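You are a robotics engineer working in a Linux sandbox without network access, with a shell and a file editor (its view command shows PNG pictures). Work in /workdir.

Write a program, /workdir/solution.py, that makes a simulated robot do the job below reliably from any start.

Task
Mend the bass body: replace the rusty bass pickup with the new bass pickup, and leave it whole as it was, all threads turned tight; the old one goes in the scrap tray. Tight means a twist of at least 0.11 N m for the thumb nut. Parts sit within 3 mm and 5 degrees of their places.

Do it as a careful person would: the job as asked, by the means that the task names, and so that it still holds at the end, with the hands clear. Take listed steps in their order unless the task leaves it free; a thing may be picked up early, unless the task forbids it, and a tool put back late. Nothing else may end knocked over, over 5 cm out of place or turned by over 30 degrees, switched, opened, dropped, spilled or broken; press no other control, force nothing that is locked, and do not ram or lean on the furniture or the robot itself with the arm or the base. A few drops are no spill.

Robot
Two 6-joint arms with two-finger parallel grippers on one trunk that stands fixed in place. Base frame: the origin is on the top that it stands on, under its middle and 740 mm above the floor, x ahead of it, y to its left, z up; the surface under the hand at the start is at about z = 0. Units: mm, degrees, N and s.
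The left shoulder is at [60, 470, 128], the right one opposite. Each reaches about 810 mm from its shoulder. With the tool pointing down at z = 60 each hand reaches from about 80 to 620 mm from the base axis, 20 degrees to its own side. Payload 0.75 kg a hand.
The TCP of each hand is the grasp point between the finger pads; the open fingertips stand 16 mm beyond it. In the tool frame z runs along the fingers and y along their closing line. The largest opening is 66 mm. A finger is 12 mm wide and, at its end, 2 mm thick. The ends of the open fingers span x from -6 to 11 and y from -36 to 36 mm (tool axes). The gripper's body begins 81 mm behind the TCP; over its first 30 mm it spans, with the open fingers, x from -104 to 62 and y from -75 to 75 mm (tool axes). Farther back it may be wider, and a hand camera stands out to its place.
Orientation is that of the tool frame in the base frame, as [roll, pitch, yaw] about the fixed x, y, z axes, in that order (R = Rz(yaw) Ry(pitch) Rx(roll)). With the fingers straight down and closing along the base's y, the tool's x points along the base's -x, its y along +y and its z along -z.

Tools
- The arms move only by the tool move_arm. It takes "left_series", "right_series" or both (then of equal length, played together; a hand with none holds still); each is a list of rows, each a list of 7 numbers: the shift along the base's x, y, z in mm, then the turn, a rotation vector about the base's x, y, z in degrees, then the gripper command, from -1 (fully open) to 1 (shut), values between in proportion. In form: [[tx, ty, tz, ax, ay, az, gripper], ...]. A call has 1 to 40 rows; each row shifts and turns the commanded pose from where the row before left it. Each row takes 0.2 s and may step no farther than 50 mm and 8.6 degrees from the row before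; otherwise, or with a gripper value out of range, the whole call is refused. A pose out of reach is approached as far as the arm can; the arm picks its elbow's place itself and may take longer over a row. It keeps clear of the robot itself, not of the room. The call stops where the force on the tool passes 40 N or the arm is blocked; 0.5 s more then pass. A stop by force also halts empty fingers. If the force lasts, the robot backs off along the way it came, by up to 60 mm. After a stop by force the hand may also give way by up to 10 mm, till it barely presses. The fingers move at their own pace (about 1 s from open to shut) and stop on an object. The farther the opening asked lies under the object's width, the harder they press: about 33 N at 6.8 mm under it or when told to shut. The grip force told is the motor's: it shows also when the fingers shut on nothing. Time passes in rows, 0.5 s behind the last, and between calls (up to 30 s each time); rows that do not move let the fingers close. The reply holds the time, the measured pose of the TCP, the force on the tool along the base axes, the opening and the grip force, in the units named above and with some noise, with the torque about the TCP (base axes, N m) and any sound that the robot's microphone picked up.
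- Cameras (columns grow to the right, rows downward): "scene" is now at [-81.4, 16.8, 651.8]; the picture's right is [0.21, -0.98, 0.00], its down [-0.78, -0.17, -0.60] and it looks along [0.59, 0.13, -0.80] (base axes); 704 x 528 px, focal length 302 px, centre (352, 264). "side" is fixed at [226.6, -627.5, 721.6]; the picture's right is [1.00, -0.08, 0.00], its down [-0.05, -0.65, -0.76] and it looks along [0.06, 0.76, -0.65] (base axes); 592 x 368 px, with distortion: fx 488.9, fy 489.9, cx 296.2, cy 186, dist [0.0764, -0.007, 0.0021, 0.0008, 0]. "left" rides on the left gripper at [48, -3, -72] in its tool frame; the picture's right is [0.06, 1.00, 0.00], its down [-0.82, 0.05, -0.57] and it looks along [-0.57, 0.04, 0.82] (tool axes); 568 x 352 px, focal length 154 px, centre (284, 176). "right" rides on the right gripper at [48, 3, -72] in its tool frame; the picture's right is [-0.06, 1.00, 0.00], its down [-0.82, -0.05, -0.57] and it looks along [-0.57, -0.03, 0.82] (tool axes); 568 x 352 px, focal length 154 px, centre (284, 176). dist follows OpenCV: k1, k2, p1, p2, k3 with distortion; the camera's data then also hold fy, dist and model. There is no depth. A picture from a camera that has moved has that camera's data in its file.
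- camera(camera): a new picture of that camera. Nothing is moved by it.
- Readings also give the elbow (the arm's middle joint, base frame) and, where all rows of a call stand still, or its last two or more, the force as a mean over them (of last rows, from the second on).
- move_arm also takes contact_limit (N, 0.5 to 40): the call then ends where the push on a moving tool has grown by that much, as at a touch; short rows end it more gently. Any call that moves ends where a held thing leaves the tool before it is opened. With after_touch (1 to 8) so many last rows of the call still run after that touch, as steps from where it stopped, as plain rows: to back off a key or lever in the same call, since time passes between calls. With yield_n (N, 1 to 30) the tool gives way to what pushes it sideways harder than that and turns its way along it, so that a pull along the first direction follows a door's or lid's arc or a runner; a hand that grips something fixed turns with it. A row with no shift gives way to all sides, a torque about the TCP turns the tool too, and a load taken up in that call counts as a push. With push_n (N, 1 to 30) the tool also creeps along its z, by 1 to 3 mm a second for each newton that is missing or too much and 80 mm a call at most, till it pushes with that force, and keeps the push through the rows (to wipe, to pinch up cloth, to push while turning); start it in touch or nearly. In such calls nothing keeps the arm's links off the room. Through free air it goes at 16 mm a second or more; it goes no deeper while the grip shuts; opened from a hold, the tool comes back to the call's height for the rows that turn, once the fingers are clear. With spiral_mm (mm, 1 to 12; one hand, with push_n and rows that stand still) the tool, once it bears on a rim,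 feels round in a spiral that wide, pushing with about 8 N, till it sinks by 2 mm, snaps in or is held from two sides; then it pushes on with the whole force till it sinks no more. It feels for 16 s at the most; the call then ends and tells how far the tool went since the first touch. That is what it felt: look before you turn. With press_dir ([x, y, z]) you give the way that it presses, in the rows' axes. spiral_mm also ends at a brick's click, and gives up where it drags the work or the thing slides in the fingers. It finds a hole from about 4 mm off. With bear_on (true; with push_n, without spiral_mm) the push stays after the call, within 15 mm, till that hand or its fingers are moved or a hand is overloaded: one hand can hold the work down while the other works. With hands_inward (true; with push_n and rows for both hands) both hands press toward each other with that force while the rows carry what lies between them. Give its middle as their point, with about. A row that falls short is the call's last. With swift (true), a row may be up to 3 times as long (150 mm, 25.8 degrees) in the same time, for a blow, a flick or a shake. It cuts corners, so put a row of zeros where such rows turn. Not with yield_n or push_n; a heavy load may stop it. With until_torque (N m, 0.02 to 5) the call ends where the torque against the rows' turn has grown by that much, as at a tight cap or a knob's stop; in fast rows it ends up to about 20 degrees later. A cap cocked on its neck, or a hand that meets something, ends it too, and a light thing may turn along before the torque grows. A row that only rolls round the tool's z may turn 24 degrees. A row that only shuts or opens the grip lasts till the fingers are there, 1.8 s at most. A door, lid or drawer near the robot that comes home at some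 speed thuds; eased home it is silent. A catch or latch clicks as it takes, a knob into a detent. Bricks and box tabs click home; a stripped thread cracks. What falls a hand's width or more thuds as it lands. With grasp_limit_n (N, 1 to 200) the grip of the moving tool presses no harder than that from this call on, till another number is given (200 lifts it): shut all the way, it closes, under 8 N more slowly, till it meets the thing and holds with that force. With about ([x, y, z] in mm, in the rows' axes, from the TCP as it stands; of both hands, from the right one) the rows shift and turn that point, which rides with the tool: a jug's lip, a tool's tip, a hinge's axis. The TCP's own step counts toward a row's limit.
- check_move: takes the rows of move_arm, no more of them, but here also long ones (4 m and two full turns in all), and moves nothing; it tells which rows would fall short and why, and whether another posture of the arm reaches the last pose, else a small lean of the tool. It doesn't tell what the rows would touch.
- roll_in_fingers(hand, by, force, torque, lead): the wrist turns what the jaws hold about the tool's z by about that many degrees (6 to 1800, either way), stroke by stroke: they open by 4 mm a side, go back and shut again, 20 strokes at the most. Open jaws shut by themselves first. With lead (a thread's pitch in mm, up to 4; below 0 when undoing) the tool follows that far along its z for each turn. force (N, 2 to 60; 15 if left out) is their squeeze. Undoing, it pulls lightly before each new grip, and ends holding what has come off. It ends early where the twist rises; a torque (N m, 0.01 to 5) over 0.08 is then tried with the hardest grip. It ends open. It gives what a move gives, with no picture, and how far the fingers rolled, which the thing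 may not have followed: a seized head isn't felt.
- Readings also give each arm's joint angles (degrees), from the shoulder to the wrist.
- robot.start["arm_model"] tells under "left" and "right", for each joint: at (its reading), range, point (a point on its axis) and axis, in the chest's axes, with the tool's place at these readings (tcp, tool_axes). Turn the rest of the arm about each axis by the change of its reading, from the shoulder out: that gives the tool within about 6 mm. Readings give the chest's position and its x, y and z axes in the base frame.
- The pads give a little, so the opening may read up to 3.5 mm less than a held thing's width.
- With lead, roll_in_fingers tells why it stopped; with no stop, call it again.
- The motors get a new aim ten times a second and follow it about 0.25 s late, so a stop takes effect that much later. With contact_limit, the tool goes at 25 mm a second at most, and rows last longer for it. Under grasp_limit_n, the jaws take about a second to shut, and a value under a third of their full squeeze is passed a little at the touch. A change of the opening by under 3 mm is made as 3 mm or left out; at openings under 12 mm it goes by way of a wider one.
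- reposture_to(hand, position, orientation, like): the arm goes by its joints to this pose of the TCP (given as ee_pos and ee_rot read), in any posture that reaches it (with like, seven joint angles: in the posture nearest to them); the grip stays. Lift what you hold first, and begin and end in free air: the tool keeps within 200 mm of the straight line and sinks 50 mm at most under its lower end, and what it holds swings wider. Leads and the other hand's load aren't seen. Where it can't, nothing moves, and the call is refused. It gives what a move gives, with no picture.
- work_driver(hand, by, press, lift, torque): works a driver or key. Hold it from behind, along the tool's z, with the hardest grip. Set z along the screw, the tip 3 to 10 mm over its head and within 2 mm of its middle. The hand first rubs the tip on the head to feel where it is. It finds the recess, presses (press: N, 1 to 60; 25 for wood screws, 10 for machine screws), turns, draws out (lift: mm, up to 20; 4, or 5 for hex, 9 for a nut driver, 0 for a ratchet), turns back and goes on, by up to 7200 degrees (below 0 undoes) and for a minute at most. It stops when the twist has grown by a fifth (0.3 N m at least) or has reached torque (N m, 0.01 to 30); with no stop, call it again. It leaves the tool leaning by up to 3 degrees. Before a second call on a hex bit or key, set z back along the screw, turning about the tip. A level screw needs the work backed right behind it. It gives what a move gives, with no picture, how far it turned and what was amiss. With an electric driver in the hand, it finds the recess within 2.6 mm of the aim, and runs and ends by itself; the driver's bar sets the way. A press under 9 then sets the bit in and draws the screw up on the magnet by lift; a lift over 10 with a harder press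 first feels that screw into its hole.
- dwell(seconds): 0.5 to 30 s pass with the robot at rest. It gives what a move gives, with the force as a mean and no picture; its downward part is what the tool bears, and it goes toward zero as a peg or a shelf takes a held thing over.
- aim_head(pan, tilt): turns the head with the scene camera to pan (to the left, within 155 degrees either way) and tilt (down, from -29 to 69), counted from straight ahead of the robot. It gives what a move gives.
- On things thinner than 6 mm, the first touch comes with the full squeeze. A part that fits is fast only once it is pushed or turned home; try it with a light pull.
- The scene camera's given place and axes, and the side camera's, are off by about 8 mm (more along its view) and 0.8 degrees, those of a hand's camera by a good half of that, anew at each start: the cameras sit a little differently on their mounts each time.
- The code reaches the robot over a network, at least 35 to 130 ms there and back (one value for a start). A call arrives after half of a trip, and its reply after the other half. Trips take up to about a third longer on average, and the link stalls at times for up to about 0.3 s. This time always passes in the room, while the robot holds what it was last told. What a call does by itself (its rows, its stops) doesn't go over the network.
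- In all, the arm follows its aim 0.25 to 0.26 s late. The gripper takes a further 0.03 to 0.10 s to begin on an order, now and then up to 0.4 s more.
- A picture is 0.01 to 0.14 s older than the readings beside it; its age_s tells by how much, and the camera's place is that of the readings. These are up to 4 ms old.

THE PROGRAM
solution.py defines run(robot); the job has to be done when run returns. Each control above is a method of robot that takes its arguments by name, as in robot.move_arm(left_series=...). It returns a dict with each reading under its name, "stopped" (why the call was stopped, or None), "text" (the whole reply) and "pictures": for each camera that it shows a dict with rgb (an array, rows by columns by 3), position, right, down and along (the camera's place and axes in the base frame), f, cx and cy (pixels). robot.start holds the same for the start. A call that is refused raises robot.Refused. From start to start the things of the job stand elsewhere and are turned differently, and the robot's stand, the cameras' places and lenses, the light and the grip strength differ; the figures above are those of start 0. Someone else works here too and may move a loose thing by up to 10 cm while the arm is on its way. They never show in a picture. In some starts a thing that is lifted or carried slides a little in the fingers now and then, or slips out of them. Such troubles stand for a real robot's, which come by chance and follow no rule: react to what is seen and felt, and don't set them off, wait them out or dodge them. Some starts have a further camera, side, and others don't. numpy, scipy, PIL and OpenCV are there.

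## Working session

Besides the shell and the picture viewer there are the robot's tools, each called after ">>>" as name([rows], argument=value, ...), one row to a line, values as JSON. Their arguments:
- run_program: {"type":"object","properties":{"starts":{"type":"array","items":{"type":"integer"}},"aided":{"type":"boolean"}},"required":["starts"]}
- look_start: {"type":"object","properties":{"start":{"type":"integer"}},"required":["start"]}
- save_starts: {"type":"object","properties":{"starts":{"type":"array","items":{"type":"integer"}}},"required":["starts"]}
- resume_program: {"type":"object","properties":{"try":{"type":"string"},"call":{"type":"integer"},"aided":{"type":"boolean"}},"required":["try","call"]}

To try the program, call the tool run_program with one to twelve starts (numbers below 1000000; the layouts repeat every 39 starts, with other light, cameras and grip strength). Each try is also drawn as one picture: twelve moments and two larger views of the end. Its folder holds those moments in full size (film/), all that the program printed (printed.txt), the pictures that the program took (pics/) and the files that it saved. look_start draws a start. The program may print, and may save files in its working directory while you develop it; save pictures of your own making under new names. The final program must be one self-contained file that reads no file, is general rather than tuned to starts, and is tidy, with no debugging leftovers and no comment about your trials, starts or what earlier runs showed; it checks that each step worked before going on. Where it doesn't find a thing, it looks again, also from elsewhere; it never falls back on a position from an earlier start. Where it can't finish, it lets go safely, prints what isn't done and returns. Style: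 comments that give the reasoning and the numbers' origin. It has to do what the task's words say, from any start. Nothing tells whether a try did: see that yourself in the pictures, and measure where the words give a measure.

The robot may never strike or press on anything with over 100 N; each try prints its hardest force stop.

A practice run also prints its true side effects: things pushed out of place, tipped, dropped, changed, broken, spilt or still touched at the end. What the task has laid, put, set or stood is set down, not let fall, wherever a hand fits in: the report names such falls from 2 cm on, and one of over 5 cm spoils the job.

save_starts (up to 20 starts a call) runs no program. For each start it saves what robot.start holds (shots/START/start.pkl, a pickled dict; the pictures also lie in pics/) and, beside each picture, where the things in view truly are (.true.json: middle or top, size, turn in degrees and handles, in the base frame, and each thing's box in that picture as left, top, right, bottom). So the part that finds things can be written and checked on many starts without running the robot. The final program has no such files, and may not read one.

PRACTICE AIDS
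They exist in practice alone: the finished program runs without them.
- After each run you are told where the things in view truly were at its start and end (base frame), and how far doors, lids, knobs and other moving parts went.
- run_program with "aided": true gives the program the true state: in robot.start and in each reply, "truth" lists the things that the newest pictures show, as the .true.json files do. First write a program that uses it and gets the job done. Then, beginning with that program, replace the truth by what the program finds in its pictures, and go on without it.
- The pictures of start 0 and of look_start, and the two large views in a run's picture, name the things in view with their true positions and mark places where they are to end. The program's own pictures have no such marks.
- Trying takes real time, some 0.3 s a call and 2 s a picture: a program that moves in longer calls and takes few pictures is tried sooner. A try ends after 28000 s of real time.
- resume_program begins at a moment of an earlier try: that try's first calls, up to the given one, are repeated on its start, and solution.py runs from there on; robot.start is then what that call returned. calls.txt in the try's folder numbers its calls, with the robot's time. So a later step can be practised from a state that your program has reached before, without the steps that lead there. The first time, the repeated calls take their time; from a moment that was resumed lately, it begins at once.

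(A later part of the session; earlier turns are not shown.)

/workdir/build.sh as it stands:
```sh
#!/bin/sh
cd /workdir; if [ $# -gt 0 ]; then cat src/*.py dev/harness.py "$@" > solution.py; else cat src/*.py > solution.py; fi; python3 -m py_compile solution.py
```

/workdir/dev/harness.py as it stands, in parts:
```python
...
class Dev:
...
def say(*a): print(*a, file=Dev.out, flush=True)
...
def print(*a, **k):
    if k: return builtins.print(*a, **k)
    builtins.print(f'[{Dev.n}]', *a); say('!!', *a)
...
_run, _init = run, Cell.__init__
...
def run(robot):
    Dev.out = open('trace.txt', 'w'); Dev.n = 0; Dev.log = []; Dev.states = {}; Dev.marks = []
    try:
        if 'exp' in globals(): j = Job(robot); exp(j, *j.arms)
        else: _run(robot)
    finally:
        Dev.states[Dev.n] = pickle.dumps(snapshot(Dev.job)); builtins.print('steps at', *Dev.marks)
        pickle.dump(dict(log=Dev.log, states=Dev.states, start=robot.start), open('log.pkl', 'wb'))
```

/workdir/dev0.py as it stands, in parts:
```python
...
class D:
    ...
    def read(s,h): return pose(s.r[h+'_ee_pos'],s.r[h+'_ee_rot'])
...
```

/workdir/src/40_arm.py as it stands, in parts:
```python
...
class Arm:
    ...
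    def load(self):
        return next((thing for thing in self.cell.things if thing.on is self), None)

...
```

View /workdir/runs/026_start0/film.png

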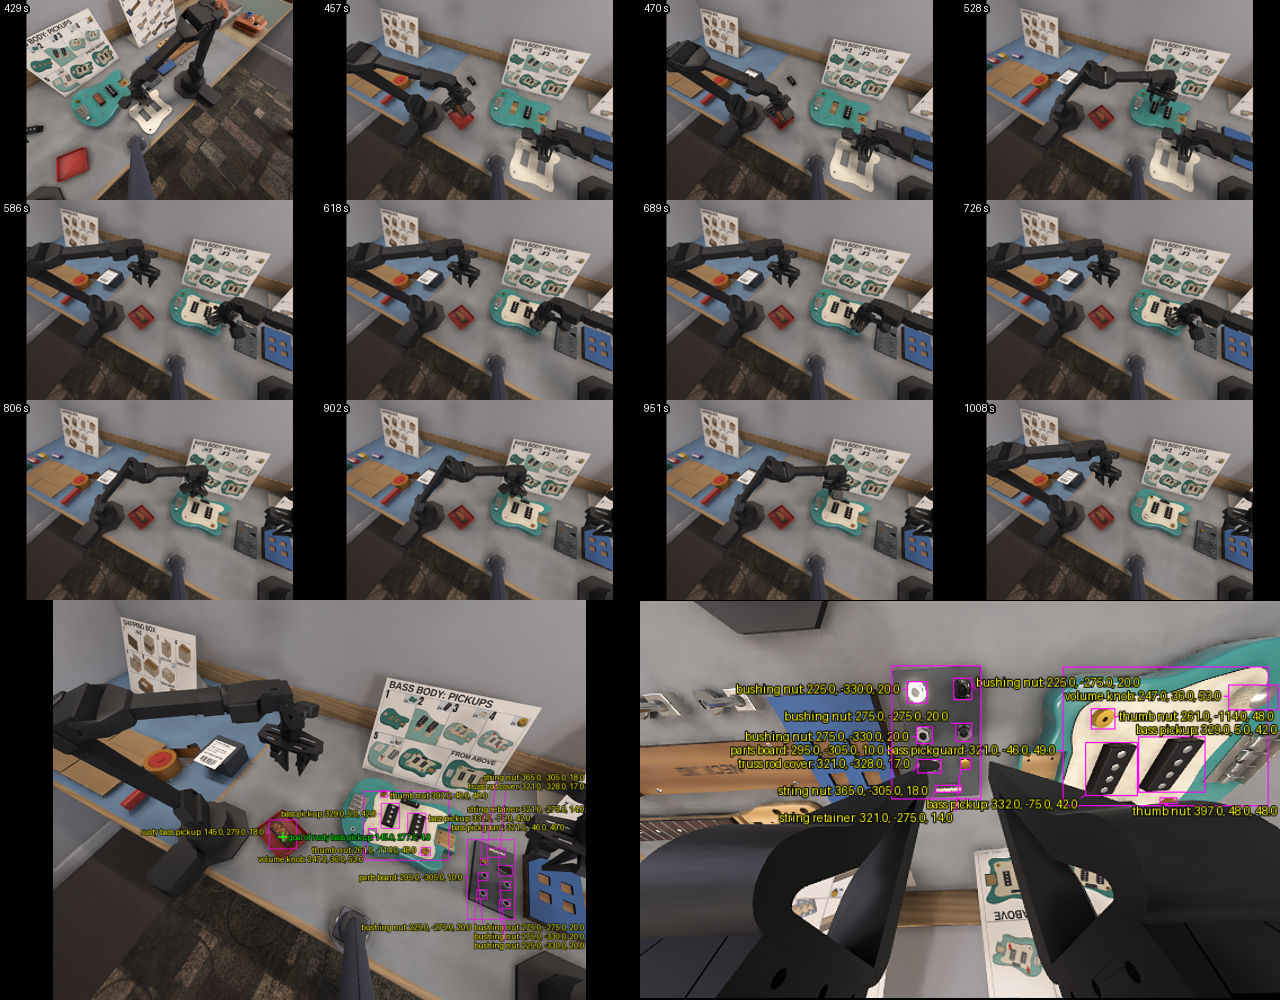

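```bash
cd /workdir; ls runs/026_start0; awk '($1>=400 && $1<=450) || $1>=510' runs/026_start0/trace.txt | grep -v "^[=!]" | cut -c1-200; python3 - <<'E'
import pickle
D=pickle.load(open('runs/026_start0/log.pkl','rb'))
last=None
for e in D['log']:
    tr=e.get('truth') if e['control']=='camera' else e['r'].get('truth')
    k=[(t['centre'][:2],t['yaw']) for t in tr or [] if t['name']=='bass body']
    if k and k!=last: print(e['n'],*k[0],end='; '); last=k
E
```

```text
calls.txt
film
film.png
log.pkl
pics
printed.txt
solution.py
trace.txt
400 R screw_down.bear *[-72.0 -77.2 44.0|0.0 0.0 -137.2] F[0 -1 6] M0.0 g17.0 
401 R screw_down.roll *[-71.9 -77.1 42.9|0.8 0.2 -101.1] F[2 2 8] M0.02 g16.6 
402 R end_stroke.bear *[-71.9 -77.1 42.9|1.1 0.1 -101.1] F[2 0 -2] M0.01 g16.6 
403 R let_go.jaws [-72.4 -77.5 47.0|1.3 -0.1 -100.9] F[-1 1 -0] M0.0 g32.6 
404 R rise.go [-71.8 -77.2 64.0|1.8 -0.2 -100.7] F[-1 1 -3] M0.06 g32.6 
405 R end_stroke.roll [-70.6 -74.5 67.6|0.6 -0.4 -139.0] F[2 4 -1] M0.01 g32.6 
406 R visit.go [-71.0 -74.9 64.8|-0.5 -0.2 -137.1] F[2 4 -0] M-0.01 g32.6 
407   look [0.5 0.2 0.1 0.0 -0.4 0.2] 153/215 
408 R visit.go [-71.7 -77.9 48.0|-0.3 0.1 -137.1] F[0 1 2] M0.01 g32.6 
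409   look [-0.5 -0.2 -0.5 0.1 0.2 -0.1] 119/169 
410 R take.jaws [-72.6 -78.0 47.2|0.1 -0.2 -137.5] F[-0 2 7] M-0.04 g17.0 
411 R screw_down.bear *[-71.8 -77.4 43.4|0.0 0.0 -137.3] F[-0 -1 5] M0.0 g17.0 
412 R screw_down.roll *[-71.9 -80.2 42.8|1.4 0.5 -37.0] F[-1 1 -4] M-0.18 g16.8 stopped in row 24 (right hand): the torque grew by the amount asked!
413 R tighten.roll *[-71.9 -80.1 42.8|1.5 0.4 -38.3] F[2 0 -5] M0.14 g16.8 
414 R tighten.roll *[-71.9 -80.2 42.8|1.1 0.7 -42.0] F[-0 -1 -2] M0.17 g16.8 
415 R tighten.roll *[-72.0 -80.3 42.8|1.3 0.7 -45.7] F[-0 -0 -2] M0.27 g16.8 
416 R tighten.roll *[-72.1 -80.3 42.8|1.1 0.8 -49.3] F[-1 -2 -2] M0.31 g16.8 
417 R let_go.jaws [-71.6 -81.0 46.8|1.6 0.9 -51.9] F[-0 -1 -1] M-0.03 g32.6 
418 R rise.go [-71.5 -81.6 60.5|1.6 1.3 -50.9] F[-0 -1 -3] M-0.01 g32.6 
419 R rise.go [-71.3 -81.8 83.5|1.6 1.4 -50.7] F[0 0 -2] M-0.01 g32.6 
420 R travel.go [-81.0 -245.9 188.9|0.5 -0.6 -0.3] F[1 1 0] M-0.03 g32.6 
421 L travel.go [84.6 135.6 90.3|0.1 0.0 -0.6] F[-4 5 0] M0.01 g33.4 
422   look [0.3 1.0 -0.2 0.1 0.2 0.0] 247/267 
422   cand thumb nut [399 100 40 0]
422   refit thumb nut [-0.4 0.1 -0.2 0.0 0.0 0.0] 38/40 
423 L visit.go [69.6 135.5 57.6|0.3 -0.3 0.1] F[4 -4 0] M0.02 g33.4 
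424   look [-0.2 0.5 -0.4 -0.1 0.0 -0.1] 212/222 
424   refit thumb nut [-0.1 -0.1 0.0 0.0 0.0 0.0] 40/40 
425 L visit.go [70.1 136.1 45.7|0.0 -0.1 0.1] F[2 -0 1] M0.02 g33.4 
426   look [0.0 0.0 0.3 -0.1 0.0 0.0] 167/175 
426   refit thumb nut [-0.1 0.0 0.0 0.0 0.0 0.0] 37/40 
427 L take.settle [71.2 135.0 45.6|-0.4 0.3 0.0] F[2 -1 1] M-0.02 g33.4 
428 L take.settle [71.2 135.2 45.1|-0.3 0.3 0.1] F[2 -2 0] M0.0 g33.4 
429 L take.jaws [70.7 135.7 42.4|-0.4 0.3 -0.4] F[3 -3 2] M-0.02 g16.6 
430   look [-0.2 -0.2 0.0 0.0 0.0 0.1] 149/161 
430   refit thumb nut [0.4 0.1 0.6 0.0 0.0 0.0] 22/22 
431 L bring.go *[69.2 137.0 53.1|0.4 -0.3 -0.1] F[1 -1 -2] M0.03 g16.6 
432 L bring.go *[70.0 136.4 59.3|-0.1 0.3 0.0] F[4 -4 -2] M-0.02 g16.6 
433 L bring.go *[67.6 82.1 57.9|0.0 0.1 0.0] F[-3 5 -1] M-0.01 g16.6 
434 L start_thread.roll *[66.5 81.2 56.3|0.3 0.6 107.8] F[-5 5 -2] M0.01 g16.6 
435 L hover.go *[68.3 80.5 54.2|0.4 0.1 107.9] F[-4 4 -0] M0.0 g16.6 
436   look [0.4 0.3 0.5 0.1 0.1 0.1] 223/247 
436   refit thumb nut [0.1 0.2 -0.3 0.0 0.0 0.0] 17/22 
437 L hover.settle *[68.9 81.2 55.1|0.6 -0.1 107.9] F[-2 2 -1] M0.02 g16.6 
438 L hover.settle *[69.1 80.8 54.9|0.1 -0.4 108.0] F[1 -2 0] M-0.01 g16.6 
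439 L hover.settle *[68.5 80.5 54.7|0.2 -0.4 107.6] F[1 -1 0] M0.0 g16.6 
440 L hover.settle *[68.7 80.6 54.6|0.2 -0.2 107.8] F[0 0 -0] M-0.02 g16.6 
441 L hover.settle *[68.7 81.3 52.9|0.3 -0.3 107.9] F[0 -2 0] M-0.02 g16.6 
442 L fit_in.dip *[68.4 82.1 47.8|0.6 -0.5 107.8] F[-3 4 5] M0.0 g16.6 
443 L start_thread.bear *[68.4 82.1 47.7|0.4 -0.5 107.8] F[2 -2 15] M0.0 g16.6 
444 L start_thread.roll *[68.4 82.1 46.5|0.2 -0.2 144.3] F[-1 1 8] M0.04 g16.6 
445 L start_thread.bear *[68.3 82.3 46.8|0.3 -0.2 144.0] F[-3 3 -10] M0.05 g16.6 
446 L end_stroke.bear *[68.4 82.2 46.7|0.3 -0.2 144.0] F[-1 4 1] M0.01 g16.6 
447 L let_go.jaws [68.5 81.4 48.8|0.6 -0.5 143.6] F[0 0 1] M0.0 g32.6 
448 L rise.go [68.5 81.3 61.6|0.9 -0.9 143.5] F[-0 -1 -2] M-0.01 g32.6 
449 L end_stroke.roll [69.0 81.1 67.3|0.5 -0.5 107.5] F[0 0 -2] M0.0 g32.6 
450 L visit.go [67.9 82.4 63.9|0.4 -0.3 107.4] F[5 -6 -1] M0.04 g32.6 
510 L rise.go [68.8 81.6 56.9|0.3 0.4 143.4] F[0 -1 -2] M0.01 g32.6 
511 L end_stroke.roll [69.4 81.2 64.1|-0.3 1.0 107.2] F[1 -1 -1] M-0.03 g32.6 
512 L visit.go [68.0 80.5 68.0|-0.3 0.6 107.0] F[-4 4 -1] M-0.01 g32.6 
513   look [-0.1 0.2 0.1 0.0 0.0 0.0] 296/326 
514 L visit.go [67.5 80.5 50.2|-0.1 0.0 107.1] F[0 -0 2] M0.01 g32.6 
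515   look [0.3 -0.4 -0.1 0.0 -0.1 -0.1] 263/288 
516 L take.settle [69.3 81.5 48.7|0.0 -0.1 107.3] F[2 0 0] M-0.03 g32.6 
517 L take.settle [66.8 80.8 45.7|0.0 -0.1 107.3] F[3 -2 1] M0.02 g32.6 
518 L take.settle [68.2 80.8 48.1|0.0 -0.1 107.1] F[-2 1 -1] M-0.01 g32.6 
519 L take.jaws [69.1 79.9 48.2|-0.2 0.3 106.9] F[2 -2 0] M-0.04 g16.8 
520 L screw_down.bear *[68.8 81.0 43.3|0.0 0.1 107.1] F[3 -4 8] M-0.03 g16.8 
521 L screw_down.roll *[69.0 81.4 42.4|0.1 0.7 -164.0] F[0 1 1] M-0.16 g16.6 stopped in row 25 (left hand): the torque grew by the amount asked!
522 L tighten.roll *[68.9 81.4 42.4|0.3 0.9 -165.6] F[-0 -2 0] M0.21 g16.6 
523 L tighten.roll *[69.0 81.4 42.4|0.3 0.8 -169.4] F[1 -2 0] M0.22 g16.6 
524 L tighten.roll *[68.9 81.4 42.4|0.4 0.8 -173.0] F[-2 0 1] M0.24 g16.6 
525 L tighten.roll *[68.9 81.4 42.5|0.4 0.9 -177.0] F[-1 1 -0] M0.23 g16.6 
526 L tighten.roll *[68.8 81.5 42.4|0.5 0.9 179.0] F[-2 2 1] M0.27 g16.6 
527 L let_go.jaws [70.0 82.1 45.9|0.3 0.8 176.9] F[2 -2 1] M0.0 g32.6 
528 L rise.go [69.4 81.6 59.5|1.2 0.8 177.7] F[-0 -0 -2] M0.03 g32.6 
529 L rise.go [69.4 82.0 81.8|1.3 0.6 177.7] F[1 -0 -2] M0.0 g35.5 
530 L travel.go [-42.8 141.3 99.2|0.2 -2.2 -0.5] F[2 -4 -0] M-0.03 g35.5 
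531   look [-0.3 1.3 -0.3 0.1 -0.1 0.0] 315/352 
531   cand volume knob [265 103 40 0] [189 235 0 0] [399 155 0 0] [237 92 40 0]
531   refit volume knob [1.1 0.2 0.2 0.0 0.0 0.0] 44/60 
531   refit volume knob [0.0 0.0 0.0 0.0 0.0 0.0] 5/38 FAILED
531   refit volume knob [0.0 0.0 0.0 0.0 0.0 0.0] 0/8 FAILED
532 L visit.go [-58.8 141.6 72.4|-0.1 -1.3 0.1] F[2 -4 0] M-0.01 g35.5 
533   look [-0.4 -0.1 0.3 0.1 0.0 0.0] 259/286 
533   refit volume knob [-0.5 0.0 0.4 0.0 0.0 0.0] 49/60 
534 L visit.go [-61.6 140.5 48.1|0.0 -0.6 0.0] F[0 -1 2] M-0.03 g35.5 
535   look [0.0 0.0 -0.6 -0.2 -0.2 0.0] 206/232 
535   refit volume knob [-0.9 -0.1 0.1 0.0 0.0 0.0] 50/60 
536 L take.settle [-60.7 140.9 45.9|-0.3 -0.1 0.1] F[0 -3 0] M-0.02 g35.5 
537 L take.settle [-61.4 140.4 45.8|0.2 0.2 0.0] F[0 -1 -1] M-0.04 g35.5 
538 L take.settle [-61.6 139.5 45.8|-0.1 0.2 0.1] F[0 -1 0] M0.01 g35.5 
539 L take.jaws [-61.1 138.9 45.8|-0.2 0.5 0.1] F[2 -2 1] M-0.03 g19.9 
540   look [-0.3 0.1 0.1 0.1 0.0 0.1] 158/179 
540   refit volume knob [-0.1 0.2 0.3 0.0 0.0 0.0] 22/29 
541 L bring.go *[-61.2 138.0 63.2|0.0 0.0 0.3] F[1 0 -3] M0.02 g19.9 
542 L bring.go *[-81.3 71.0 63.8|-0.1 0.3 -0.3] F[-2 4 -1] M0.02 g19.9 
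543 L hover.go *[-81.6 71.4 60.1|-0.1 0.2 -0.2] F[1 -1 2] M-0.03 g19.9 
544   look [0.2 0.2 0.2 -0.1 0.1 -0.1] 306/358 
544   refit volume knob [1.0 0.1 -1.4 0.0 0.0 0.0] 27/29 
545 L hover.settle *[-81.8 72.7 58.6|0.2 0.0 0.2] F[1 -2 0] M-0.01 g19.9 
546 L fit_in.dip *[-82.5 73.9 51.4|0.5 -0.7 0.2] F[0 1 1] M0.02 g19.9 
547 L fit_in.bear *[-82.7 73.8 49.6|0.5 -0.7 0.2] F[2 -3 3] M-0.03 g19.9 
548 L fit_in.bear *[-82.6 73.9 47.3|0.5 -0.8 0.3] F[3 -4 3] M-0.02 g19.9 
549 L knob_on.bear *[-82.5 73.8 44.3|0.5 -0.8 0.3] F[2 -4 9] M-0.05 g19.9 
550 L knob_on.bear *[-82.5 73.7 44.1|0.4 -0.7 0.2] F[1 -1 14] M0.01 g19.9 
551 L knob_on.bear *[-82.5 73.7 44.0|0.4 -0.6 0.2] F[2 -4 18] M0.0 g19.9 
552 L knob_on.bear *[-82.5 73.8 43.9|0.4 -0.5 0.2] F[1 -1 22] M-0.03 g19.9 
553 L knob_on.bear *[-82.4 73.3 42.6|0.3 -0.5 0.2] F[2 -4 23] M-0.04 g19.9 heard: snap
554 L knob_on.bear *[-82.5 73.4 42.7|0.3 -0.5 0.2] F[-0 1 8] M-0.01 g19.9 
555 L let_go.jaws [-83.8 73.7 46.6|0.2 -0.3 0.3] F[0 -0 1] M0.01 g36.0 
556 L rise.go [-83.7 74.0 68.0|0.2 -0.2 0.5] F[1 -2 -2] M0.0 g36.0 
557 L rise.go [-83.8 74.3 81.4|0.1 -0.2 0.7] F[1 -0 -2] M0.02 g36.0 
558 L travel.go [-73.6 316.1 186.0|-0.9 0.6 -0.9] F[1 -2 2] M0.01 g36.0 
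559 R travel.go [-81.1 -244.9 183.8|0.8 0.1 -0.6] F[-1 0 1] M0.04 g32.6 
245 [334.0, -23.0] -89.0; 336 [334.0, -24.0] -89.0; 363 [333.0, -25.0] -89.0; 412 [332.0, -28.0] -89.0; 495 [331.0, -27.0] -89.0; 
```

```bash
cd /workdir; python3 - <<'E'
p='dev/harness.py'; s=open(p).read()
s=s.replace('''        else: _run(robot)
    finally:''','''        else: _run(robot)
    except Exception as e:
        say(traceback.format_exc()); print('CRASH', repr(e))
    finally:''')
s=s.replace("builtins.print('steps at', *Dev.marks)","None")
open(p,'w').write(s)
E
./build.sh dev/none.py
```

```text
(no output)
```

>>> run_program(starts=[1,2,3,4,5,7,11,25], aided=true)

```text
start 1: the program ran to its end; ended at 1042 s after 567 calls; force stops 0; side effects: none; picture: runs/027_start1/film.png
truly, at the start (base frame, mm): bass pickguard middle [326.0, -40.0, 49.0], turned -90.0 degrees; bass pickup middle [335.0, -70.0, 42.0], turned -90.0 degrees; bass pickup middle [257.0, 386.0, 14.0], turned 162.0 degrees; thumb nut middle [403.0, 51.0, 48.0], turned -90.0 degrees; thumb nut middle [263.0, -107.0, 48.0], turned -90.0 degrees; volume knob middle [253.0, 43.0, 53.0], turned -90.0 degrees; rusty bass pickup middle [335.0, 10.0, 42.0], turned -90.0 degrees; scrap tray top [488.0, 313.0, 4.0], turned -117.0 degrees; bass body middle [336.0, -23.0, 27.0], turned -90.0 degrees; scrap tray middle [488.0, 313.0, 12.0], turned -117.0 degrees; bushing nut middle [275.0, -275.0, 20.0], turned -90.0 degrees; string retainer middle [321.0, -275.0, 14.0], turned 180.0 degrees; bushing nut middle [225.0, -275.0, 20.0], turned -90.0 degrees; bass body leaflet middle [607.0, 2.0, 139.0], turned -89.0 degrees; parts board middle [295.0, -305.0, 10.0], turned -90.0 degrees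; string nut middle [365.0, -305.0, 18.0], turned 0.0 degrees
truly, at the end (base frame, mm): bass pickguard middle [325.0, -42.0, 49.0], turned -88.0 degrees; bass pickup middle [336.0, -72.0, 42.0], turned -88.0 degrees; bass pickup middle [333.0, 8.0, 42.0], turned -88.0 degrees; thumb nut middle [400.0, 51.0, 48.0], turned -101.0 degrees; thumb nut middle [265.0, -111.0, 48.0], turned 13.0 degrees; volume knob middle [250.0, 38.0, 53.0], turned -89.0 degrees; rusty bass pickup middle [487.0, 313.0, 18.0], turned -117.0 degrees; scrap tray top [488.0, 313.0, 4.0], turned -117.0 degrees; bushing nut middle [225.0, -275.0, 20.0], turned -90.0 degrees; bushing nut middle [275.0, -275.0, 20.0], turned -90.0 degrees; bushing nut middle [225.0, -330.0, 20.0], turned -90.0 degrees; bushing nut middle [275.0, -330.0, 20.0], turned -90.0 degrees; string retainer middle [321.0, -275.0, 14.0], turned 180.0 degrees; parts board middle [295.0, -305.0, 10.0], turned -90.0 degrees; truss rod cover middle [321.0, -329.0, 17.0], turned -90.0 degrees; string nut middle [365.0, -305.0, 18.0], turned 0.0 degrees
[416] thumb nut tightened with 0.27 N m
[526] thumb nut tightened with 0.25 N m

start 2: the program ran to its end; ended at 1124 s after 586 calls; force stops 0; side effects: none; picture: runs/027_start2/film.png
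truly, at the start (base frame, mm): bass pickguard middle [326.0, -40.0, 49.0], turned -90.0 degrees; bass pickup middle [335.0, -70.0, 42.0], turned -90.0 degrees; bass pickup middle [293.0, 237.0, 14.0], turned 143.0 degrees; thumb nut middle [403.0, 51.0, 48.0], turned -90.0 degrees; thumb nut middle [263.0, -107.0, 48.0], turned -90.0 degrees; volume knob middle [253.0, 43.0, 53.0], turned -90.0 degrees; rusty bass pickup middle [335.0, 10.0, 42.0], turned -90.0 degrees; scrap tray top [131.0, 279.0, 4.0], turned 8.0 degrees; bass body middle [336.0, -22.0, 27.0], turned -90.0 degrees; bushing nut middle [275.0, -275.0, 20.0], turned -90.0 degrees; string retainer middle [321.0, -275.0, 14.0], turned -180.0 degrees; bushing nut middle [225.0, -275.0, 20.0], turned -90.0 degrees; scrap tray middle [131.0, 279.0, 12.0], turned 8.0 degrees; parts board middle [295.0, -305.0, 10.0], turned -90.0 degrees; string nut middle [365.0, -305.0, 18.0], turned 0.0 degrees; bushing nut middle [275.0, -330.0, 20.0], turned -90.0 degrees
truly, at the end (base frame, mm): bass pickguard middle [324.0, -50.0, 49.0], turned -88.0 degrees; bass pickup middle [333.0, -80.0, 42.0], turned -88.0 degrees; bass pickup middle [331.0, 0.0, 42.0], turned -88.0 degrees; thumb nut middle [398.0, 43.0, 48.0], turned -110.0 degrees; thumb nut middle [262.0, -119.0, 48.0], turned 27.0 degrees; volume knob middle [248.0, 31.0, 53.0], turned -89.0 degrees; rusty bass pickup middle [130.0, 279.0, 18.0], turned -171.0 degrees; scrap tray top [131.0, 279.0, 4.0], turned 8.0 degrees; bushing nut middle [275.0, -275.0, 20.0], turned -90.0 degrees; bushing nut middle [225.0, -275.0, 20.0], turned -90.0 degrees; bushing nut middle [275.0, -330.0, 20.0], turned -90.0 degrees; bushing nut middle [225.0, -330.0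, 20.0], turned -90.0 degrees; string retainer middle [321.0, -275.0, 14.0], turned -180.0 degrees; truss rod cover middle [321.0, -328.0, 17.0], turned -90.0 degrees; parts board middle [295.0, -305.0, 10.0], turned -90.0 degrees; string nut middle [365.0, -305.0, 18.0], turned 0.0 degrees
[293] the new pickup didn't go in; trying again
[442] thumb nut tightened with 0.28 N m
[558] thumb nut tightened with 0.29 N m

start 3: the program ran to its end; ended at 1023 s after 570 calls; force stops 0; side effects: none; picture: runs/027_start3/film.png
truly, at the start (base frame, mm): bass pickguard middle [326.0, -40.0, 49.0], turned -90.0 degrees; bass pickup middle [335.0, -70.0, 42.0], turned -90.0 degrees; bass pickup middle [223.0, 424.0, 14.0], turned 162.0 degrees; thumb nut middle [403.0, 51.0, 48.0], turned -90.0 degrees; thumb nut middle [263.0, -107.0, 48.0], turned -90.0 degrees; volume knob middle [253.0, 43.0, 53.0], turned -90.0 degrees; rusty bass pickup middle [335.0, 10.0, 42.0], turned -90.0 degrees; scrap tray top [355.0, 260.0, 4.0], turned -101.0 degrees; bass body middle [336.0, -23.0, 27.0], turned -90.0 degrees; scrap tray middle [355.0, 260.0, 12.0], turned -101.0 degrees; shipping label middle [280.0, 620.0, 75.0], turned -90.0 degrees; bushing nut middle [275.0, -275.0, 20.0], turned -90.0 degrees; label feeder middle [306.0, 620.0, 38.0], turned -90.0 degrees; string retainer middle [321.0, -275.0, 14.0], turned 180.0 degrees; bass body leaflet middle [606.0, -59.0, 139.0], turned -99.0 degrees; bushing nut middle [225.0, -275.0, 20.0], turned -90.0 degrees
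truly, at the end (base frame, mm): bass pickguard middle [324.0, -39.0, 49.0], turned -88.0 degrees; bass pickup middle [335.0, -69.0, 42.0], turned -88.0 degrees; bass pickup middle [332.0, 11.0, 42.0], turned 92.0 degrees; thumb nut middle [399.0, 54.0, 48.0], turned -102.0 degrees; thumb nut middle [264.0, -108.0, 48.0], turned 7.0 degrees; volume knob middle [249.0, 41.0, 53.0], turned -88.0 degrees; rusty bass pickup middle [353.0, 259.0, 18.0], turned -101.0 degrees; scrap tray top [355.0, 260.0, 4.0], turned -101.0 degrees; bushing nut middle [225.0, -275.0, 20.0], turned -90.0 degrees; bushing nut middle [275.0, -275.0, 20.0], turned -90.0 degrees; bushing nut middle [225.0, -330.0, 20.0], turned -90.0 degrees; bushing nut middle [275.0, -330.0, 20.0], turned -90.0 degrees; string retainer middle [321.0, -275.0, 14.0], turned 180.0 degrees; parts board middle [295.0, -305.0, 10.0], turned -90.0 degrees; truss rod cover middle [321.0, -329.0, 17.0], turned -90.0 degrees; string nut middle [365.0, -305.0, 18.0], turned 0.0 degrees
[421] thumb nut tightened with 0.29 N m
[527] thumb nut tightened with 0.28 N m

start 4: the program ran to its end; ended at 665 s after 373 calls; force stops 0; side effects: none; picture: runs/027_start4/film.png
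truly, at the start (base frame, mm): bass pickguard middle [326.0, -40.0, 49.0], turned -90.0 degrees; bass pickup middle [335.0, -70.0, 42.0], turned -90.0 degrees; bass pickup middle [162.0, 300.0, 14.0], turned 73.0 degrees; thumb nut middle [403.0, 51.0, 48.0], turned -90.0 degrees; thumb nut middle [263.0, -107.0, 48.0], turned -90.0 degrees; volume knob middle [253.0, 43.0, 53.0], turned -90.0 degrees; rusty bass pickup middle [335.0, 10.0, 42.0], turned -90.0 degrees; scrap tray top [340.0, 282.0, 4.0], turned -14.0 degrees; bass body middle [336.0, -23.0, 27.0], turned -90.0 degrees; scrap tray middle [340.0, 282.0, 12.0], turned -14.0 degrees; bushing nut middle [275.0, -275.0, 20.0], turned -90.0 degrees; string retainer middle [321.0, -275.0, 14.0], turned 180.0 degrees; bushing nut middle [225.0, -275.0, 20.0], turned -90.0 degrees; bass body leaflet middle [611.0, -18.0, 139.0], turned -84.0 degrees; parts board middle [295.0, -305.0, 10.0], turned -90.0 degrees; string nut middle [365.0, -305.0, 18.0], turned 0.0 degrees
truly, at the end (base frame, mm): bass pickguard middle [323.0, -42.0, 49.0], turned -89.0 degrees; bass pickup middle [334.0, -72.0, 42.0], turned -89.0 degrees; bass pickup middle [332.0, 8.0, 42.0], turned 92.0 degrees; thumb nut middle [401.0, 105.0, 46.0], turned 155.0 degrees; thumb nut middle [335.0, -161.0, 34.0], turned 176.0 degrees; volume knob middle [270.0, 106.0, 50.0], turned -89.0 degrees; rusty bass pickup middle [338.0, 291.0, 18.0], turned 169.0 degrees; scrap tray top [340.0, 282.0, 4.0], turned -14.0 degrees; string retainer middle [321.0, -275.0, 14.0], turned 180.0 degrees; bushing nut middle [275.0, -275.0, 20.0], turned -90.0 degrees; string nut middle [365.0, -305.0, 18.0], turned 0.0 degrees; bass body middle [334.0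, -24.0, 27.0], turned -88.0 degrees; parts board middle [295.0, -305.0, 10.0], turned -90.0 degrees; bushing nut middle [225.0, -275.0, 20.0], turned -90.0 degrees; truss rod cover middle [321.0, -329.0, 17.0], turned -90.0 degrees; bushing nut middle [275.0, -330.0, 20.0], turned -90.0 degrees
[329] the thumb nut is no longer where it was seen; trying again
[337] the thumb nut is no longer where it was seen; trying again
[346] the thumb nut is no longer where it was seen; trying again
[355] the thumb nut is no longer where it was seen; trying again
[364] the thumb nut is no longer where it was seen; trying again
[371] the thumb nut is no longer where it was seen; trying again
[373] CRASH Trouble('it went amiss six times')

start 5: the program ran to its end; ended at 1080 s after 589 calls; force stops 0; side effects: none; picture: runs/027_start5/film.png
truly, at the start (base frame, mm): bass pickguard middle [326.0, -40.0, 49.0], turned -90.0 degrees; bass pickup middle [335.0, -70.0, 42.0], turned -90.0 degrees; bass pickup middle [228.0, 304.0, 14.0], turned -163.0 degrees; thumb nut middle [403.0, 51.0, 48.0], turned -90.0 degrees; thumb nut middle [263.0, -107.0, 48.0], turned -90.0 degrees; volume knob middle [253.0, 43.0, 53.0], turned -90.0 degrees; rusty bass pickup middle [335.0, 10.0, 42.0], turned -90.0 degrees; scrap tray top [404.0, 305.0, 4.0], turned -127.0 degrees; bass body middle [336.0, -23.0, 27.0], turned -90.0 degrees; scrap tray middle [404.0, 305.0, 12.0], turned -127.0 degrees; bass body leaflet middle [616.0, 72.0, 139.0], turned -91.0 degrees; string retainer middle [321.0, -275.0, 14.0], turned 180.0 degrees; bushing nut middle [275.0, -275.0, 20.0], turned -90.0 degrees; bushing nut middle [225.0, -275.0, 20.0], turned -90.0 degrees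; string nut middle [365.0, -305.0, 18.0], turned 0.0 degrees; parts board middle [295.0, -305.0, 10.0], turned -90.0 degrees
truly, at the end (base frame, mm): bass pickguard middle [324.0, -49.0, 49.0], turned -89.0 degrees; bass pickup middle [334.0, -79.0, 42.0], turned -89.0 degrees; bass pickup middle [333.0, 1.0, 42.0], turned -89.0 degrees; thumb nut middle [399.0, 44.0, 48.0], turned -104.0 degrees; thumb nut middle [262.0, -117.0, 48.0], turned 52.0 degrees; volume knob middle [250.0, 33.0, 53.0], turned -90.0 degrees; rusty bass pickup middle [402.0, 307.0, 18.0], turned -127.0 degrees; scrap tray top [404.0, 305.0, 4.0], turned -127.0 degrees; bushing nut middle [225.0, -275.0, 20.0], turned -90.0 degrees; bushing nut middle [275.0, -275.0, 20.0], turned -90.0 degrees; bushing nut middle [225.0, -330.0, 20.0], turned -90.0 degrees; bushing nut middle [275.0, -330.0, 20.0], turned -90.0 degrees; string retainer middle [321.0, -275.0, 14.0], turned 180.0 degrees; parts board middle [295.0, -305.0, 10.0], turned -90.0 degrees; truss rod cover middle [321.0, -329.0, 17.0], turned -90.0 degrees; string nut middle [365.0, -305.0, 18.0], turned 0.0 degrees
[346] the thumb nut didn't go in; trying again
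[439] thumb nut tightened with 0.27 N m
[549] thumb nut tightened with 0.23 N m

start 7: the program ran to its end; ended at 646 s after 360 calls; force stops 0; side effects: none; picture: runs/027_start7/film.png
truly, at the start (base frame, mm): bass pickguard middle [326.0, -40.0, 49.0], turned -90.0 degrees; bass pickup middle [335.0, -70.0, 42.0], turned -90.0 degrees; bass pickup middle [219.0, 382.0, 14.0], turned -68.0 degrees; thumb nut middle [403.0, 51.0, 48.0], turned -90.0 degrees; thumb nut middle [263.0, -107.0, 48.0], turned -90.0 degrees; volume knob middle [253.0, 43.0, 53.0], turned -90.0 degrees; rusty bass pickup middle [335.0, 10.0, 42.0], turned -90.0 degrees; scrap tray top [246.0, 251.0, 4.0], turned -62.0 degrees; bass body middle [336.0, -23.0, 27.0], turned -90.0 degrees; bass body leaflet middle [603.0, -102.0, 139.0], turned -88.0 degrees; string retainer middle [321.0, -275.0, 14.0], turned 180.0 degrees; bushing nut middle [275.0, -275.0, 20.0], turned -90.0 degrees; scrap tray middle [246.0, 251.0, 12.0], turned -62.0 degrees; bushing nut middle [225.0, -275.0, 20.0], turned -90.0 degrees; string nut middle [365.0, -305.0, 18.0], turned 0.0 degrees; parts board middle [295.0, -305.0, 10.0], turned -90.0 degrees
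truly, at the end (base frame, mm): bass pickguard middle [324.0, -39.0, 49.0], turned -89.0 degrees; bass pickup middle [333.0, -71.0, 42.0], turned -89.0 degrees; bass pickup middle [332.0, 9.0, 42.0], turned -89.0 degrees; thumb nut middle [401.0, 105.0, 46.0], turned 153.0 degrees; thumb nut middle [334.0, -159.0, 34.0], turned 174.0 degrees; volume knob middle [272.0, 107.0, 50.0], turned -89.0 degrees; rusty bass pickup middle [244.0, 252.0, 18.0], turned -63.0 degrees; scrap tray top [246.0, 251.0, 4.0], turned -62.0 degrees; string retainer middle [321.0, -275.0, 14.0], turned 180.0 degrees; bushing nut middle [275.0, -275.0, 20.0], turned -90.0 degrees; bass body middle [333.0, -23.0, 27.0], turned -89.0 degrees; string nut middle [365.0, -305.0, 18.0], turned 0.0 degrees; bushing nut middle [225.0, -275.0, 20.0], turned -90.0 degrees; parts board middle [295.0, -305.0, 10.0], turned -90.0 degrees; truss rod cover middle [321.0, -329.0, 17.0], turned -90.0 degrees; bushing nut middle [275.0, -330.0, 20.0], turned -90.0 degrees
[272] the new pickup is no longer where it was seen; trying again
[324] the thumb nut is no longer where it was seen; trying again
[331] the thumb nut is no longer where it was seen; trying again
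[337] the thumb nut is no longer where it was seen; trying again
[343] the thumb nut is no longer where it was seen; trying again
[351] the thumb nut is no longer where it was seen; trying again
[358] the thumb nut is no longer where it was seen; trying again
[360] CRASH Trouble('it went amiss six times')

start 11: the program ran to its end; ended at 212 s after 125 calls; force stops 0; side effects: bass body was pushed out of place; picture: runs/027_start11/film.png
truly, at the start (base frame, mm): bass pickguard middle [326.0, -40.0, 49.0], turned -90.0 degrees; bass pickup middle [335.0, -70.0, 42.0], turned -90.0 degrees; bass pickup middle [504.0, 231.0, 14.0], turned -27.0 degrees; thumb nut middle [403.0, 51.0, 48.0], turned -90.0 degrees; thumb nut middle [263.0, -107.0, 48.0], turned -90.0 degrees; volume knob middle [253.0, 43.0, 53.0], turned -90.0 degrees; rusty bass pickup middle [335.0, 10.0, 42.0], turned -90.0 degrees; scrap tray top [111.0, 254.0, 4.0], turned 90.0 degrees; bass body middle [336.0, -23.0, 27.0], turned -90.0 degrees; string retainer middle [321.0, -275.0, 14.0], turned 180.0 degrees; bushing nut middle [275.0, -275.0, 20.0], turned -90.0 degrees; bass body leaflet middle [639.0, -65.0, 139.0], turned -91.0 degrees; bushing nut middle [225.0, -275.0, 20.0], turned -90.0 degrees; string nut middle [365.0, -305.0, 18.0], turned 0.0 degrees; scrap tray middle [111.0, 254.0, 12.0], turned 90.0 degrees; parts board middle [295.0, -305.0, 10.0], turned -90.0 degrees
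truly, at the end (base frame, mm): bass pickguard middle [349.0, 48.0, 49.0], turned -77.0 degrees; bass pickup middle [365.0, 20.0, 42.0], turned -77.0 degrees; bass pickup middle [504.0, 231.0, 14.0], turned -27.0 degrees; thumb nut middle [405.0, 154.0, 49.0], turned 20.0 degrees; thumb nut middle [303.0, -31.0, 48.0], turned -77.0 degrees; volume knob middle [268.0, 180.0, 50.0], turned -76.0 degrees; rusty bass pickup middle [347.0, 98.0, 42.0], turned -77.0 degrees; scrap tray top [111.0, 254.0, 4.0], turned 90.0 degrees; bushing nut middle [225.0, -275.0, 20.0], turned -90.0 degrees; bushing nut middle [275.0, -275.0, 20.0], turned -90.0 degrees; bushing nut middle [225.0, -330.0, 20.0], turned -90.0 degrees; parts board middle [295.0, -305.0, 10.0], turned -90.0 degrees; bushing nut middle [275.0, -330.0, 20.0], turned -90.0 degrees; truss rod cover middle [321.0, -329.0, 17.0], turned -90.0 degrees; scrap tray middle [111.0, 254.0, 12.0], turned 90.0 degrees; bass body middle [355.0, 67.0, 27.0], turned -77.0 degrees
[87] the jaws missed the thumb nut; trying again
[98] the thumb nut is no longer where it was seen; trying again
[105] the thumb nut is no longer where it was seen; trying again
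[125] CRASH Trouble('the thumb nut is nowhere to be seen')

start 25: the program ran to its end; ended at 529 s after 292 calls; force stops 0; side effects: bass guard is still touched; picture: runs/027_start25/film.png
truly, at the start (base frame, mm): bass pickguard middle [326.0, 10.0, 49.0], turned -90.0 degrees; bass pickup middle [335.0, -20.0, 42.0], turned -90.0 degrees; bass pickup middle [365.0, 475.0, 14.0], turned -165.0 degrees; thumb nut middle [403.0, 101.0, 48.0], turned -90.0 degrees; thumb nut middle [263.0, -57.0, 48.0], turned -90.0 degrees; volume knob middle [253.0, 93.0, 53.0], turned -90.0 degrees; rusty bass pickup middle [335.0, 60.0, 42.0], turned -90.0 degrees; scrap tray top [194.0, 332.0, 4.0], turned 107.0 degrees; machine head middle [222.0, -528.0, 27.0], turned -180.0 degrees; bass neck leaflet middle [619.0, -590.0, 139.0], turned -90.0 degrees; truss rod cover middle [321.0, -278.0, 17.0], turned -90.0 degrees; scrap tray middle [194.0, 332.0, 12.0], turned 107.0 degrees; string nut middle [365.0, -255.0, 18.0], turned 0.0 degrees; bushing nut middle [275.0, -280.0, 20.0], turned -90.0 degrees; parts board middle [295.0, -255.0, 10.0], turned -90.0 degrees; bushing nut middle [225.0, -280.0, 20.0], turned -90.0 degrees
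truly, at the end (base frame, mm): bass pickguard middle [85.0, -263.0, 9.0], turned -89.0 degrees; bass pickup middle [334.0, -18.0, 42.0], turned -89.0 degrees; bass pickup middle [365.0, 475.0, 14.0], turned -165.0 degrees; thumb nut middle [404.0, 157.0, 46.0], turned -158.0 degrees; thumb nut middle [333.0, -108.0, 34.0], turned 178.0 degrees; volume knob middle [273.0, 158.0, 50.0], turned -90.0 degrees; rusty bass pickup middle [194.0, 331.0, 18.0], turned -73.0 degrees; scrap tray top [194.0, 332.0, 4.0], turned 107.0 degrees; bushing nut middle [225.0, -280.0, 20.0], turned -90.0 degrees; bushing nut middle [225.0, -225.0, 20.0], turned -90.0 degrees; bass body middle [334.0, 29.0, 27.0], turned -89.0 degrees; bushing nut middle [275.0, -280.0, 20.0], turned -90.0 degrees; bushing nut middle [275.0, -225.0, 20.0], turned -90.0 degrees; parts board middle [295.0, -255.0, 10.0], turned -90.0 degrees; truss rod cover middle [321.0, -278.0, 17.0], turned -90.0 degrees; string retainer middle [321.0, -225.0, 14.0], turned -180.0 degrees
[292] CRASH Trouble('the new pickup is nowhere to be seen')
```

```bash
cd /workdir; cat > tr.sh <<'E'
#!/bin/sh
# tr.sh RUN_startS from to
awk -v a=$2 -v b=$3 '{ if ($1+0>0) n=$1; else if ($1=="==") n=$2 } n>=a && n<=b' /workdir/runs/$1/trace.txt | sed 's/stopped in row/row/; s/the right tool went since the first touch/went/; s/the left tool went since the first touch/went/; s/ (left hand)//; s/ (right hand)//' | cut -c1-${4:-190}
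E
chmod +x tr.sh; cat > tb.py <<'E'
import pickle,sys,glob
D=pickle.load(open(glob.glob(f'/workdir/runs/{sys.argv[1]}*')[0]+'/log.pkl','rb')); name=sys.argv[2] if len(sys.argv)>2 else 'bass body'
last=None
for e in D['log']:
    tr=e.get('truth') if e['control']=='camera' else e['r'].get('truth')
    k=sorted((tuple(int(v) for v in t['centre']),int(t['yaw']),int(t['tilt'])) for t in tr or [] if t['name']==name)
    if k and k!=last: print(e['n'],*k,end='; '); last=k
print()
E
python3 tb.py 027_start11; ./tr.sh 027_start11 58 100
```

```text
1 ((336, -23, 27), -90, 0); 15 ((336, -22, 27), -90, 0); 21 ((335, -22, 27), -90, 0); 42 ((336, -22, 27), -90, 0); 43 ((336, -23, 27), -90, 0); 56 ((336, -22, 27), -90, 0); 58 ((336, -23, 29), -90, 1); 59 ((335, -23, 33), -90, 3); 60 ((335, -23, 32), -90, 2); 61 ((334, -22, 33), -90, 3); 62 ((339, 13, 27), -83, 0); 65 ((346, 56, 27), -76, 0); 66 ((346, 57, 27), -76, 0); 67 ((347, 57, 27), -76, 0); 68 ((347, 57, 27), -77, 0); 69 ((355, 67, 27), -77, 0); 
58 L unscrew.bear *[68.9 79.8 47.2|-0.3 -0.2 116.7] F[0 0 -13] M0.0 g16.7 
59 L rise.go *[66.5 80.5 54.0|0.2 -0.8 116.7] F[-7 7 -16] M-0.01 g16.7 
60 L unscrew.roll *[66.7 80.8 53.0|-0.3 -0.2 -44.7] F[-3 2 -15] M0.08 g16.7 
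61 L bring.go *[65.2 81.9 54.4|0.1 -0.5 -44.7] F[-2 2 -14] M0.01 g16.7 
62 L bring.go *[61.0 125.5 45.9|1.1 -0.3 -46.1] F[4 -9 -14] M0.01 g16.4 
63 L hover.go *[61.2 125.4 45.8|0.3 0.6 -47.2] F[-1 -7 -4] M0.03 g16.7 
64   look [6.4 -44.1 0.1 -0.2 -0.3 -6.9] 18/143 27/141 136/148 
64   refit thumb nut [0.1 0.0 -1.7 0.0 0.0 0.0] 23/24 
65 L hover.settle *[66.5 130.8 44.5|-0.8 1.0 -54.3] F[4 -11 -7] M0.04 g16.4 
66 L hover.settle *[66.5 130.8 44.5|-0.8 1.0 -54.9] F[-3 -8 -6] M-0.04 g16.4 
67 L hover.settle *[67.2 130.8 44.5|-0.9 1.3 -55.1] F[-4 -6 -1] M-0.04 g16.4 
68 L hover.settle *[68.5 131.1 44.5|-1.1 1.4 -54.8] F[-3 -8 -3] M-0.03 g16.4 
69 L hover.settle *[77.5 140.1 44.6|-1.2 1.5 -53.2] F[-2 -7 -5] M-0.01 g16.4 
70 L hover.settle *[77.5 140.1 44.6|-1.3 1.4 -53.0] F[-0 -6 -1] M0.03 g16.4 
71 L hover.settle *[77.6 140.2 44.7|-1.5 1.4 -53.2] F[0 -4 -1] M0.01 g16.4 
72 L hover.settle *[77.6 140.1 44.7|-1.9 1.3 -53.5] F[2 -5 -3] M0.04 g16.4 
73 L hover.settle *[77.5 140.3 44.8|-1.9 1.3 -53.5] F[2 -3 -5] M-0.02 g16.4 
74 L hover.settle *[77.5 140.2 44.8|-2.0 1.2 -53.5] F[3 -2 -3] M0.01 g16.4 
75 L hover.settle *[77.5 140.2 44.8|-2.0 1.3 -53.7] F[4 -1 -2] M-0.02 g16.4 
76 L hover.settle *[77.0 140.7 44.9|-0.9 0.1 -53.6] F[-3 6 -7] M-0.01 g16.4 
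77 L lay.dip *[76.9 140.7 44.8|-0.6 -0.1 -53.4] F[-7 10 8] M-0.01 g16.4 
78 L let_go.jaws [71.9 134.5 45.3|-0.1 -0.4 -54.1] F[-3 2 1] M0.01 g32.5 
79 L rise.go [70.8 128.4 66.3|-0.6 0.4 -54.5] F[-1 -1 -2] M0.0 g32.5 
80 L rise.go [70.2 126.8 85.7|-0.9 0.9 -54.5] F[0 0 -3] M0.02 g32.5 
81 L travel.go [-231.2 406.5 190.3|-0.7 2.0 -2.0] F[0 -0 0] M-0.02 g32.5 
== 81 (2, 'take a thumb nut off')
82 R travel.go [-74.4 -79.6 75.6|0.9 0.3 -127.8] F[-3 -3 0] M-0.01 g32.9 
83 R visit.go [-72.4 -78.3 60.6|0.3 0.0 -128.1] F[0 -1 2] M0.03 g32.9 
84   look [0.0 0.0 0.0 0.0 0.0 0.0] 5/223 13/223 64/464 UNSURE
85 R visit.go [-71.9 -77.9 47.2|0.3 0.0 -128.2] F[1 0 2] M0.02 g32.9 
86   look [0.0 0.0 0.0 0.0 0.0 0.0] 4/188 15/157 52/425 UNSURE
87 R take.jaws [-72.5 -78.1 45.5|0.4 0.3 -128.2] F[-1 -1 1] M-0.01 g0.0 
!! the jaws missed the thumb nut; trying again
88 R back_off.jaws [-72.6 -78.2 45.2|0.4 0.4 -128.2] F[-1 -1 0] M0.04 g31.9 
89 R rise.go [-71.9 -77.1 73.8|0.4 0.5 -128.2] F[1 1 -2] M-0.01 g31.9 
90 R travel.go [-56.4 -75.6 96.9|0.3 -0.5 -1.2] F[-3 -2 -1] M-0.01 g31.9 
91   look [0.0 0.0 0.0 0.0 0.0 0.0] 27/367 37/371 36/384 UNSURE
91   cand thumb nut [553 -221 42 0] [403 -95 42 0]
91   refit thumb nut [0.0 0.0 0.0 0.0 0.0 0.0] 14/40 FAILED
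91   refit thumb nut [0.0 0.0 0.0 0.0 0.0 0.0] 4/40 FAILED
92 R travel.go [-245.9 -153.4 189.7|-0.6 -0.9 -1.3] F[2 2 1] M0.01 g31.9 
93 R places_to_look.overview [-246.1 -153.5 189.6|-0.6 -0.8 -1.3] F[2 2 0] M0.04 g31.9 
94   cand thumb nut [332 -277 0 0] [579 -49 40 0] [324 -41 0 0]
95 R travel.go [-151.4 -153.7 90.3|0.4 0.3 -1.4] F[-3 -2 0] M-0.02 g31.9 
96   look [0.0 0.0 0.0 0.0 0.0 0.0] 15/142 UNSURE
96   cand thumb nut [324 -273 0 0] [258 -382 0 0] [387 -382 0 0]
96   refit thumb nut [-0.2 -0.7 0.1 0.0 0.0 0.0] 34/40 
96   refit thumb nut [0.0 0.0 0.0 0.0 0.0 0.0] 6/40 FAILED
96   refit thumb nut [0.0 0.0 0.0 0.0 0.0 0.0] 9/37 FAILED
97 R visit.go [-172.4 -150.6 22.2|0.1 -0.1 0.1] F[-0 1 2] M0.01 g31.9 
98   look [0.0 0.0 0.0 0.0 0.0 0.0] 6/108 UNSURE
98   refit thumb nut [0.0 0.0 0.0 0.0 0.0 0.0] 12/40 FAILED
!! the thumb nut is no longer where it was seen; trying again
99 R back_off.jaws [-172.9 -150.5 21.5|0.1 -0.2 0.0] F[0 0 1] M0.02 g41.9 
100 R rise.go [-172.2 -150.6 54.1|-0.5 -0.7 0.2] F[0 0 -2] M-0.02 g41.9 
```

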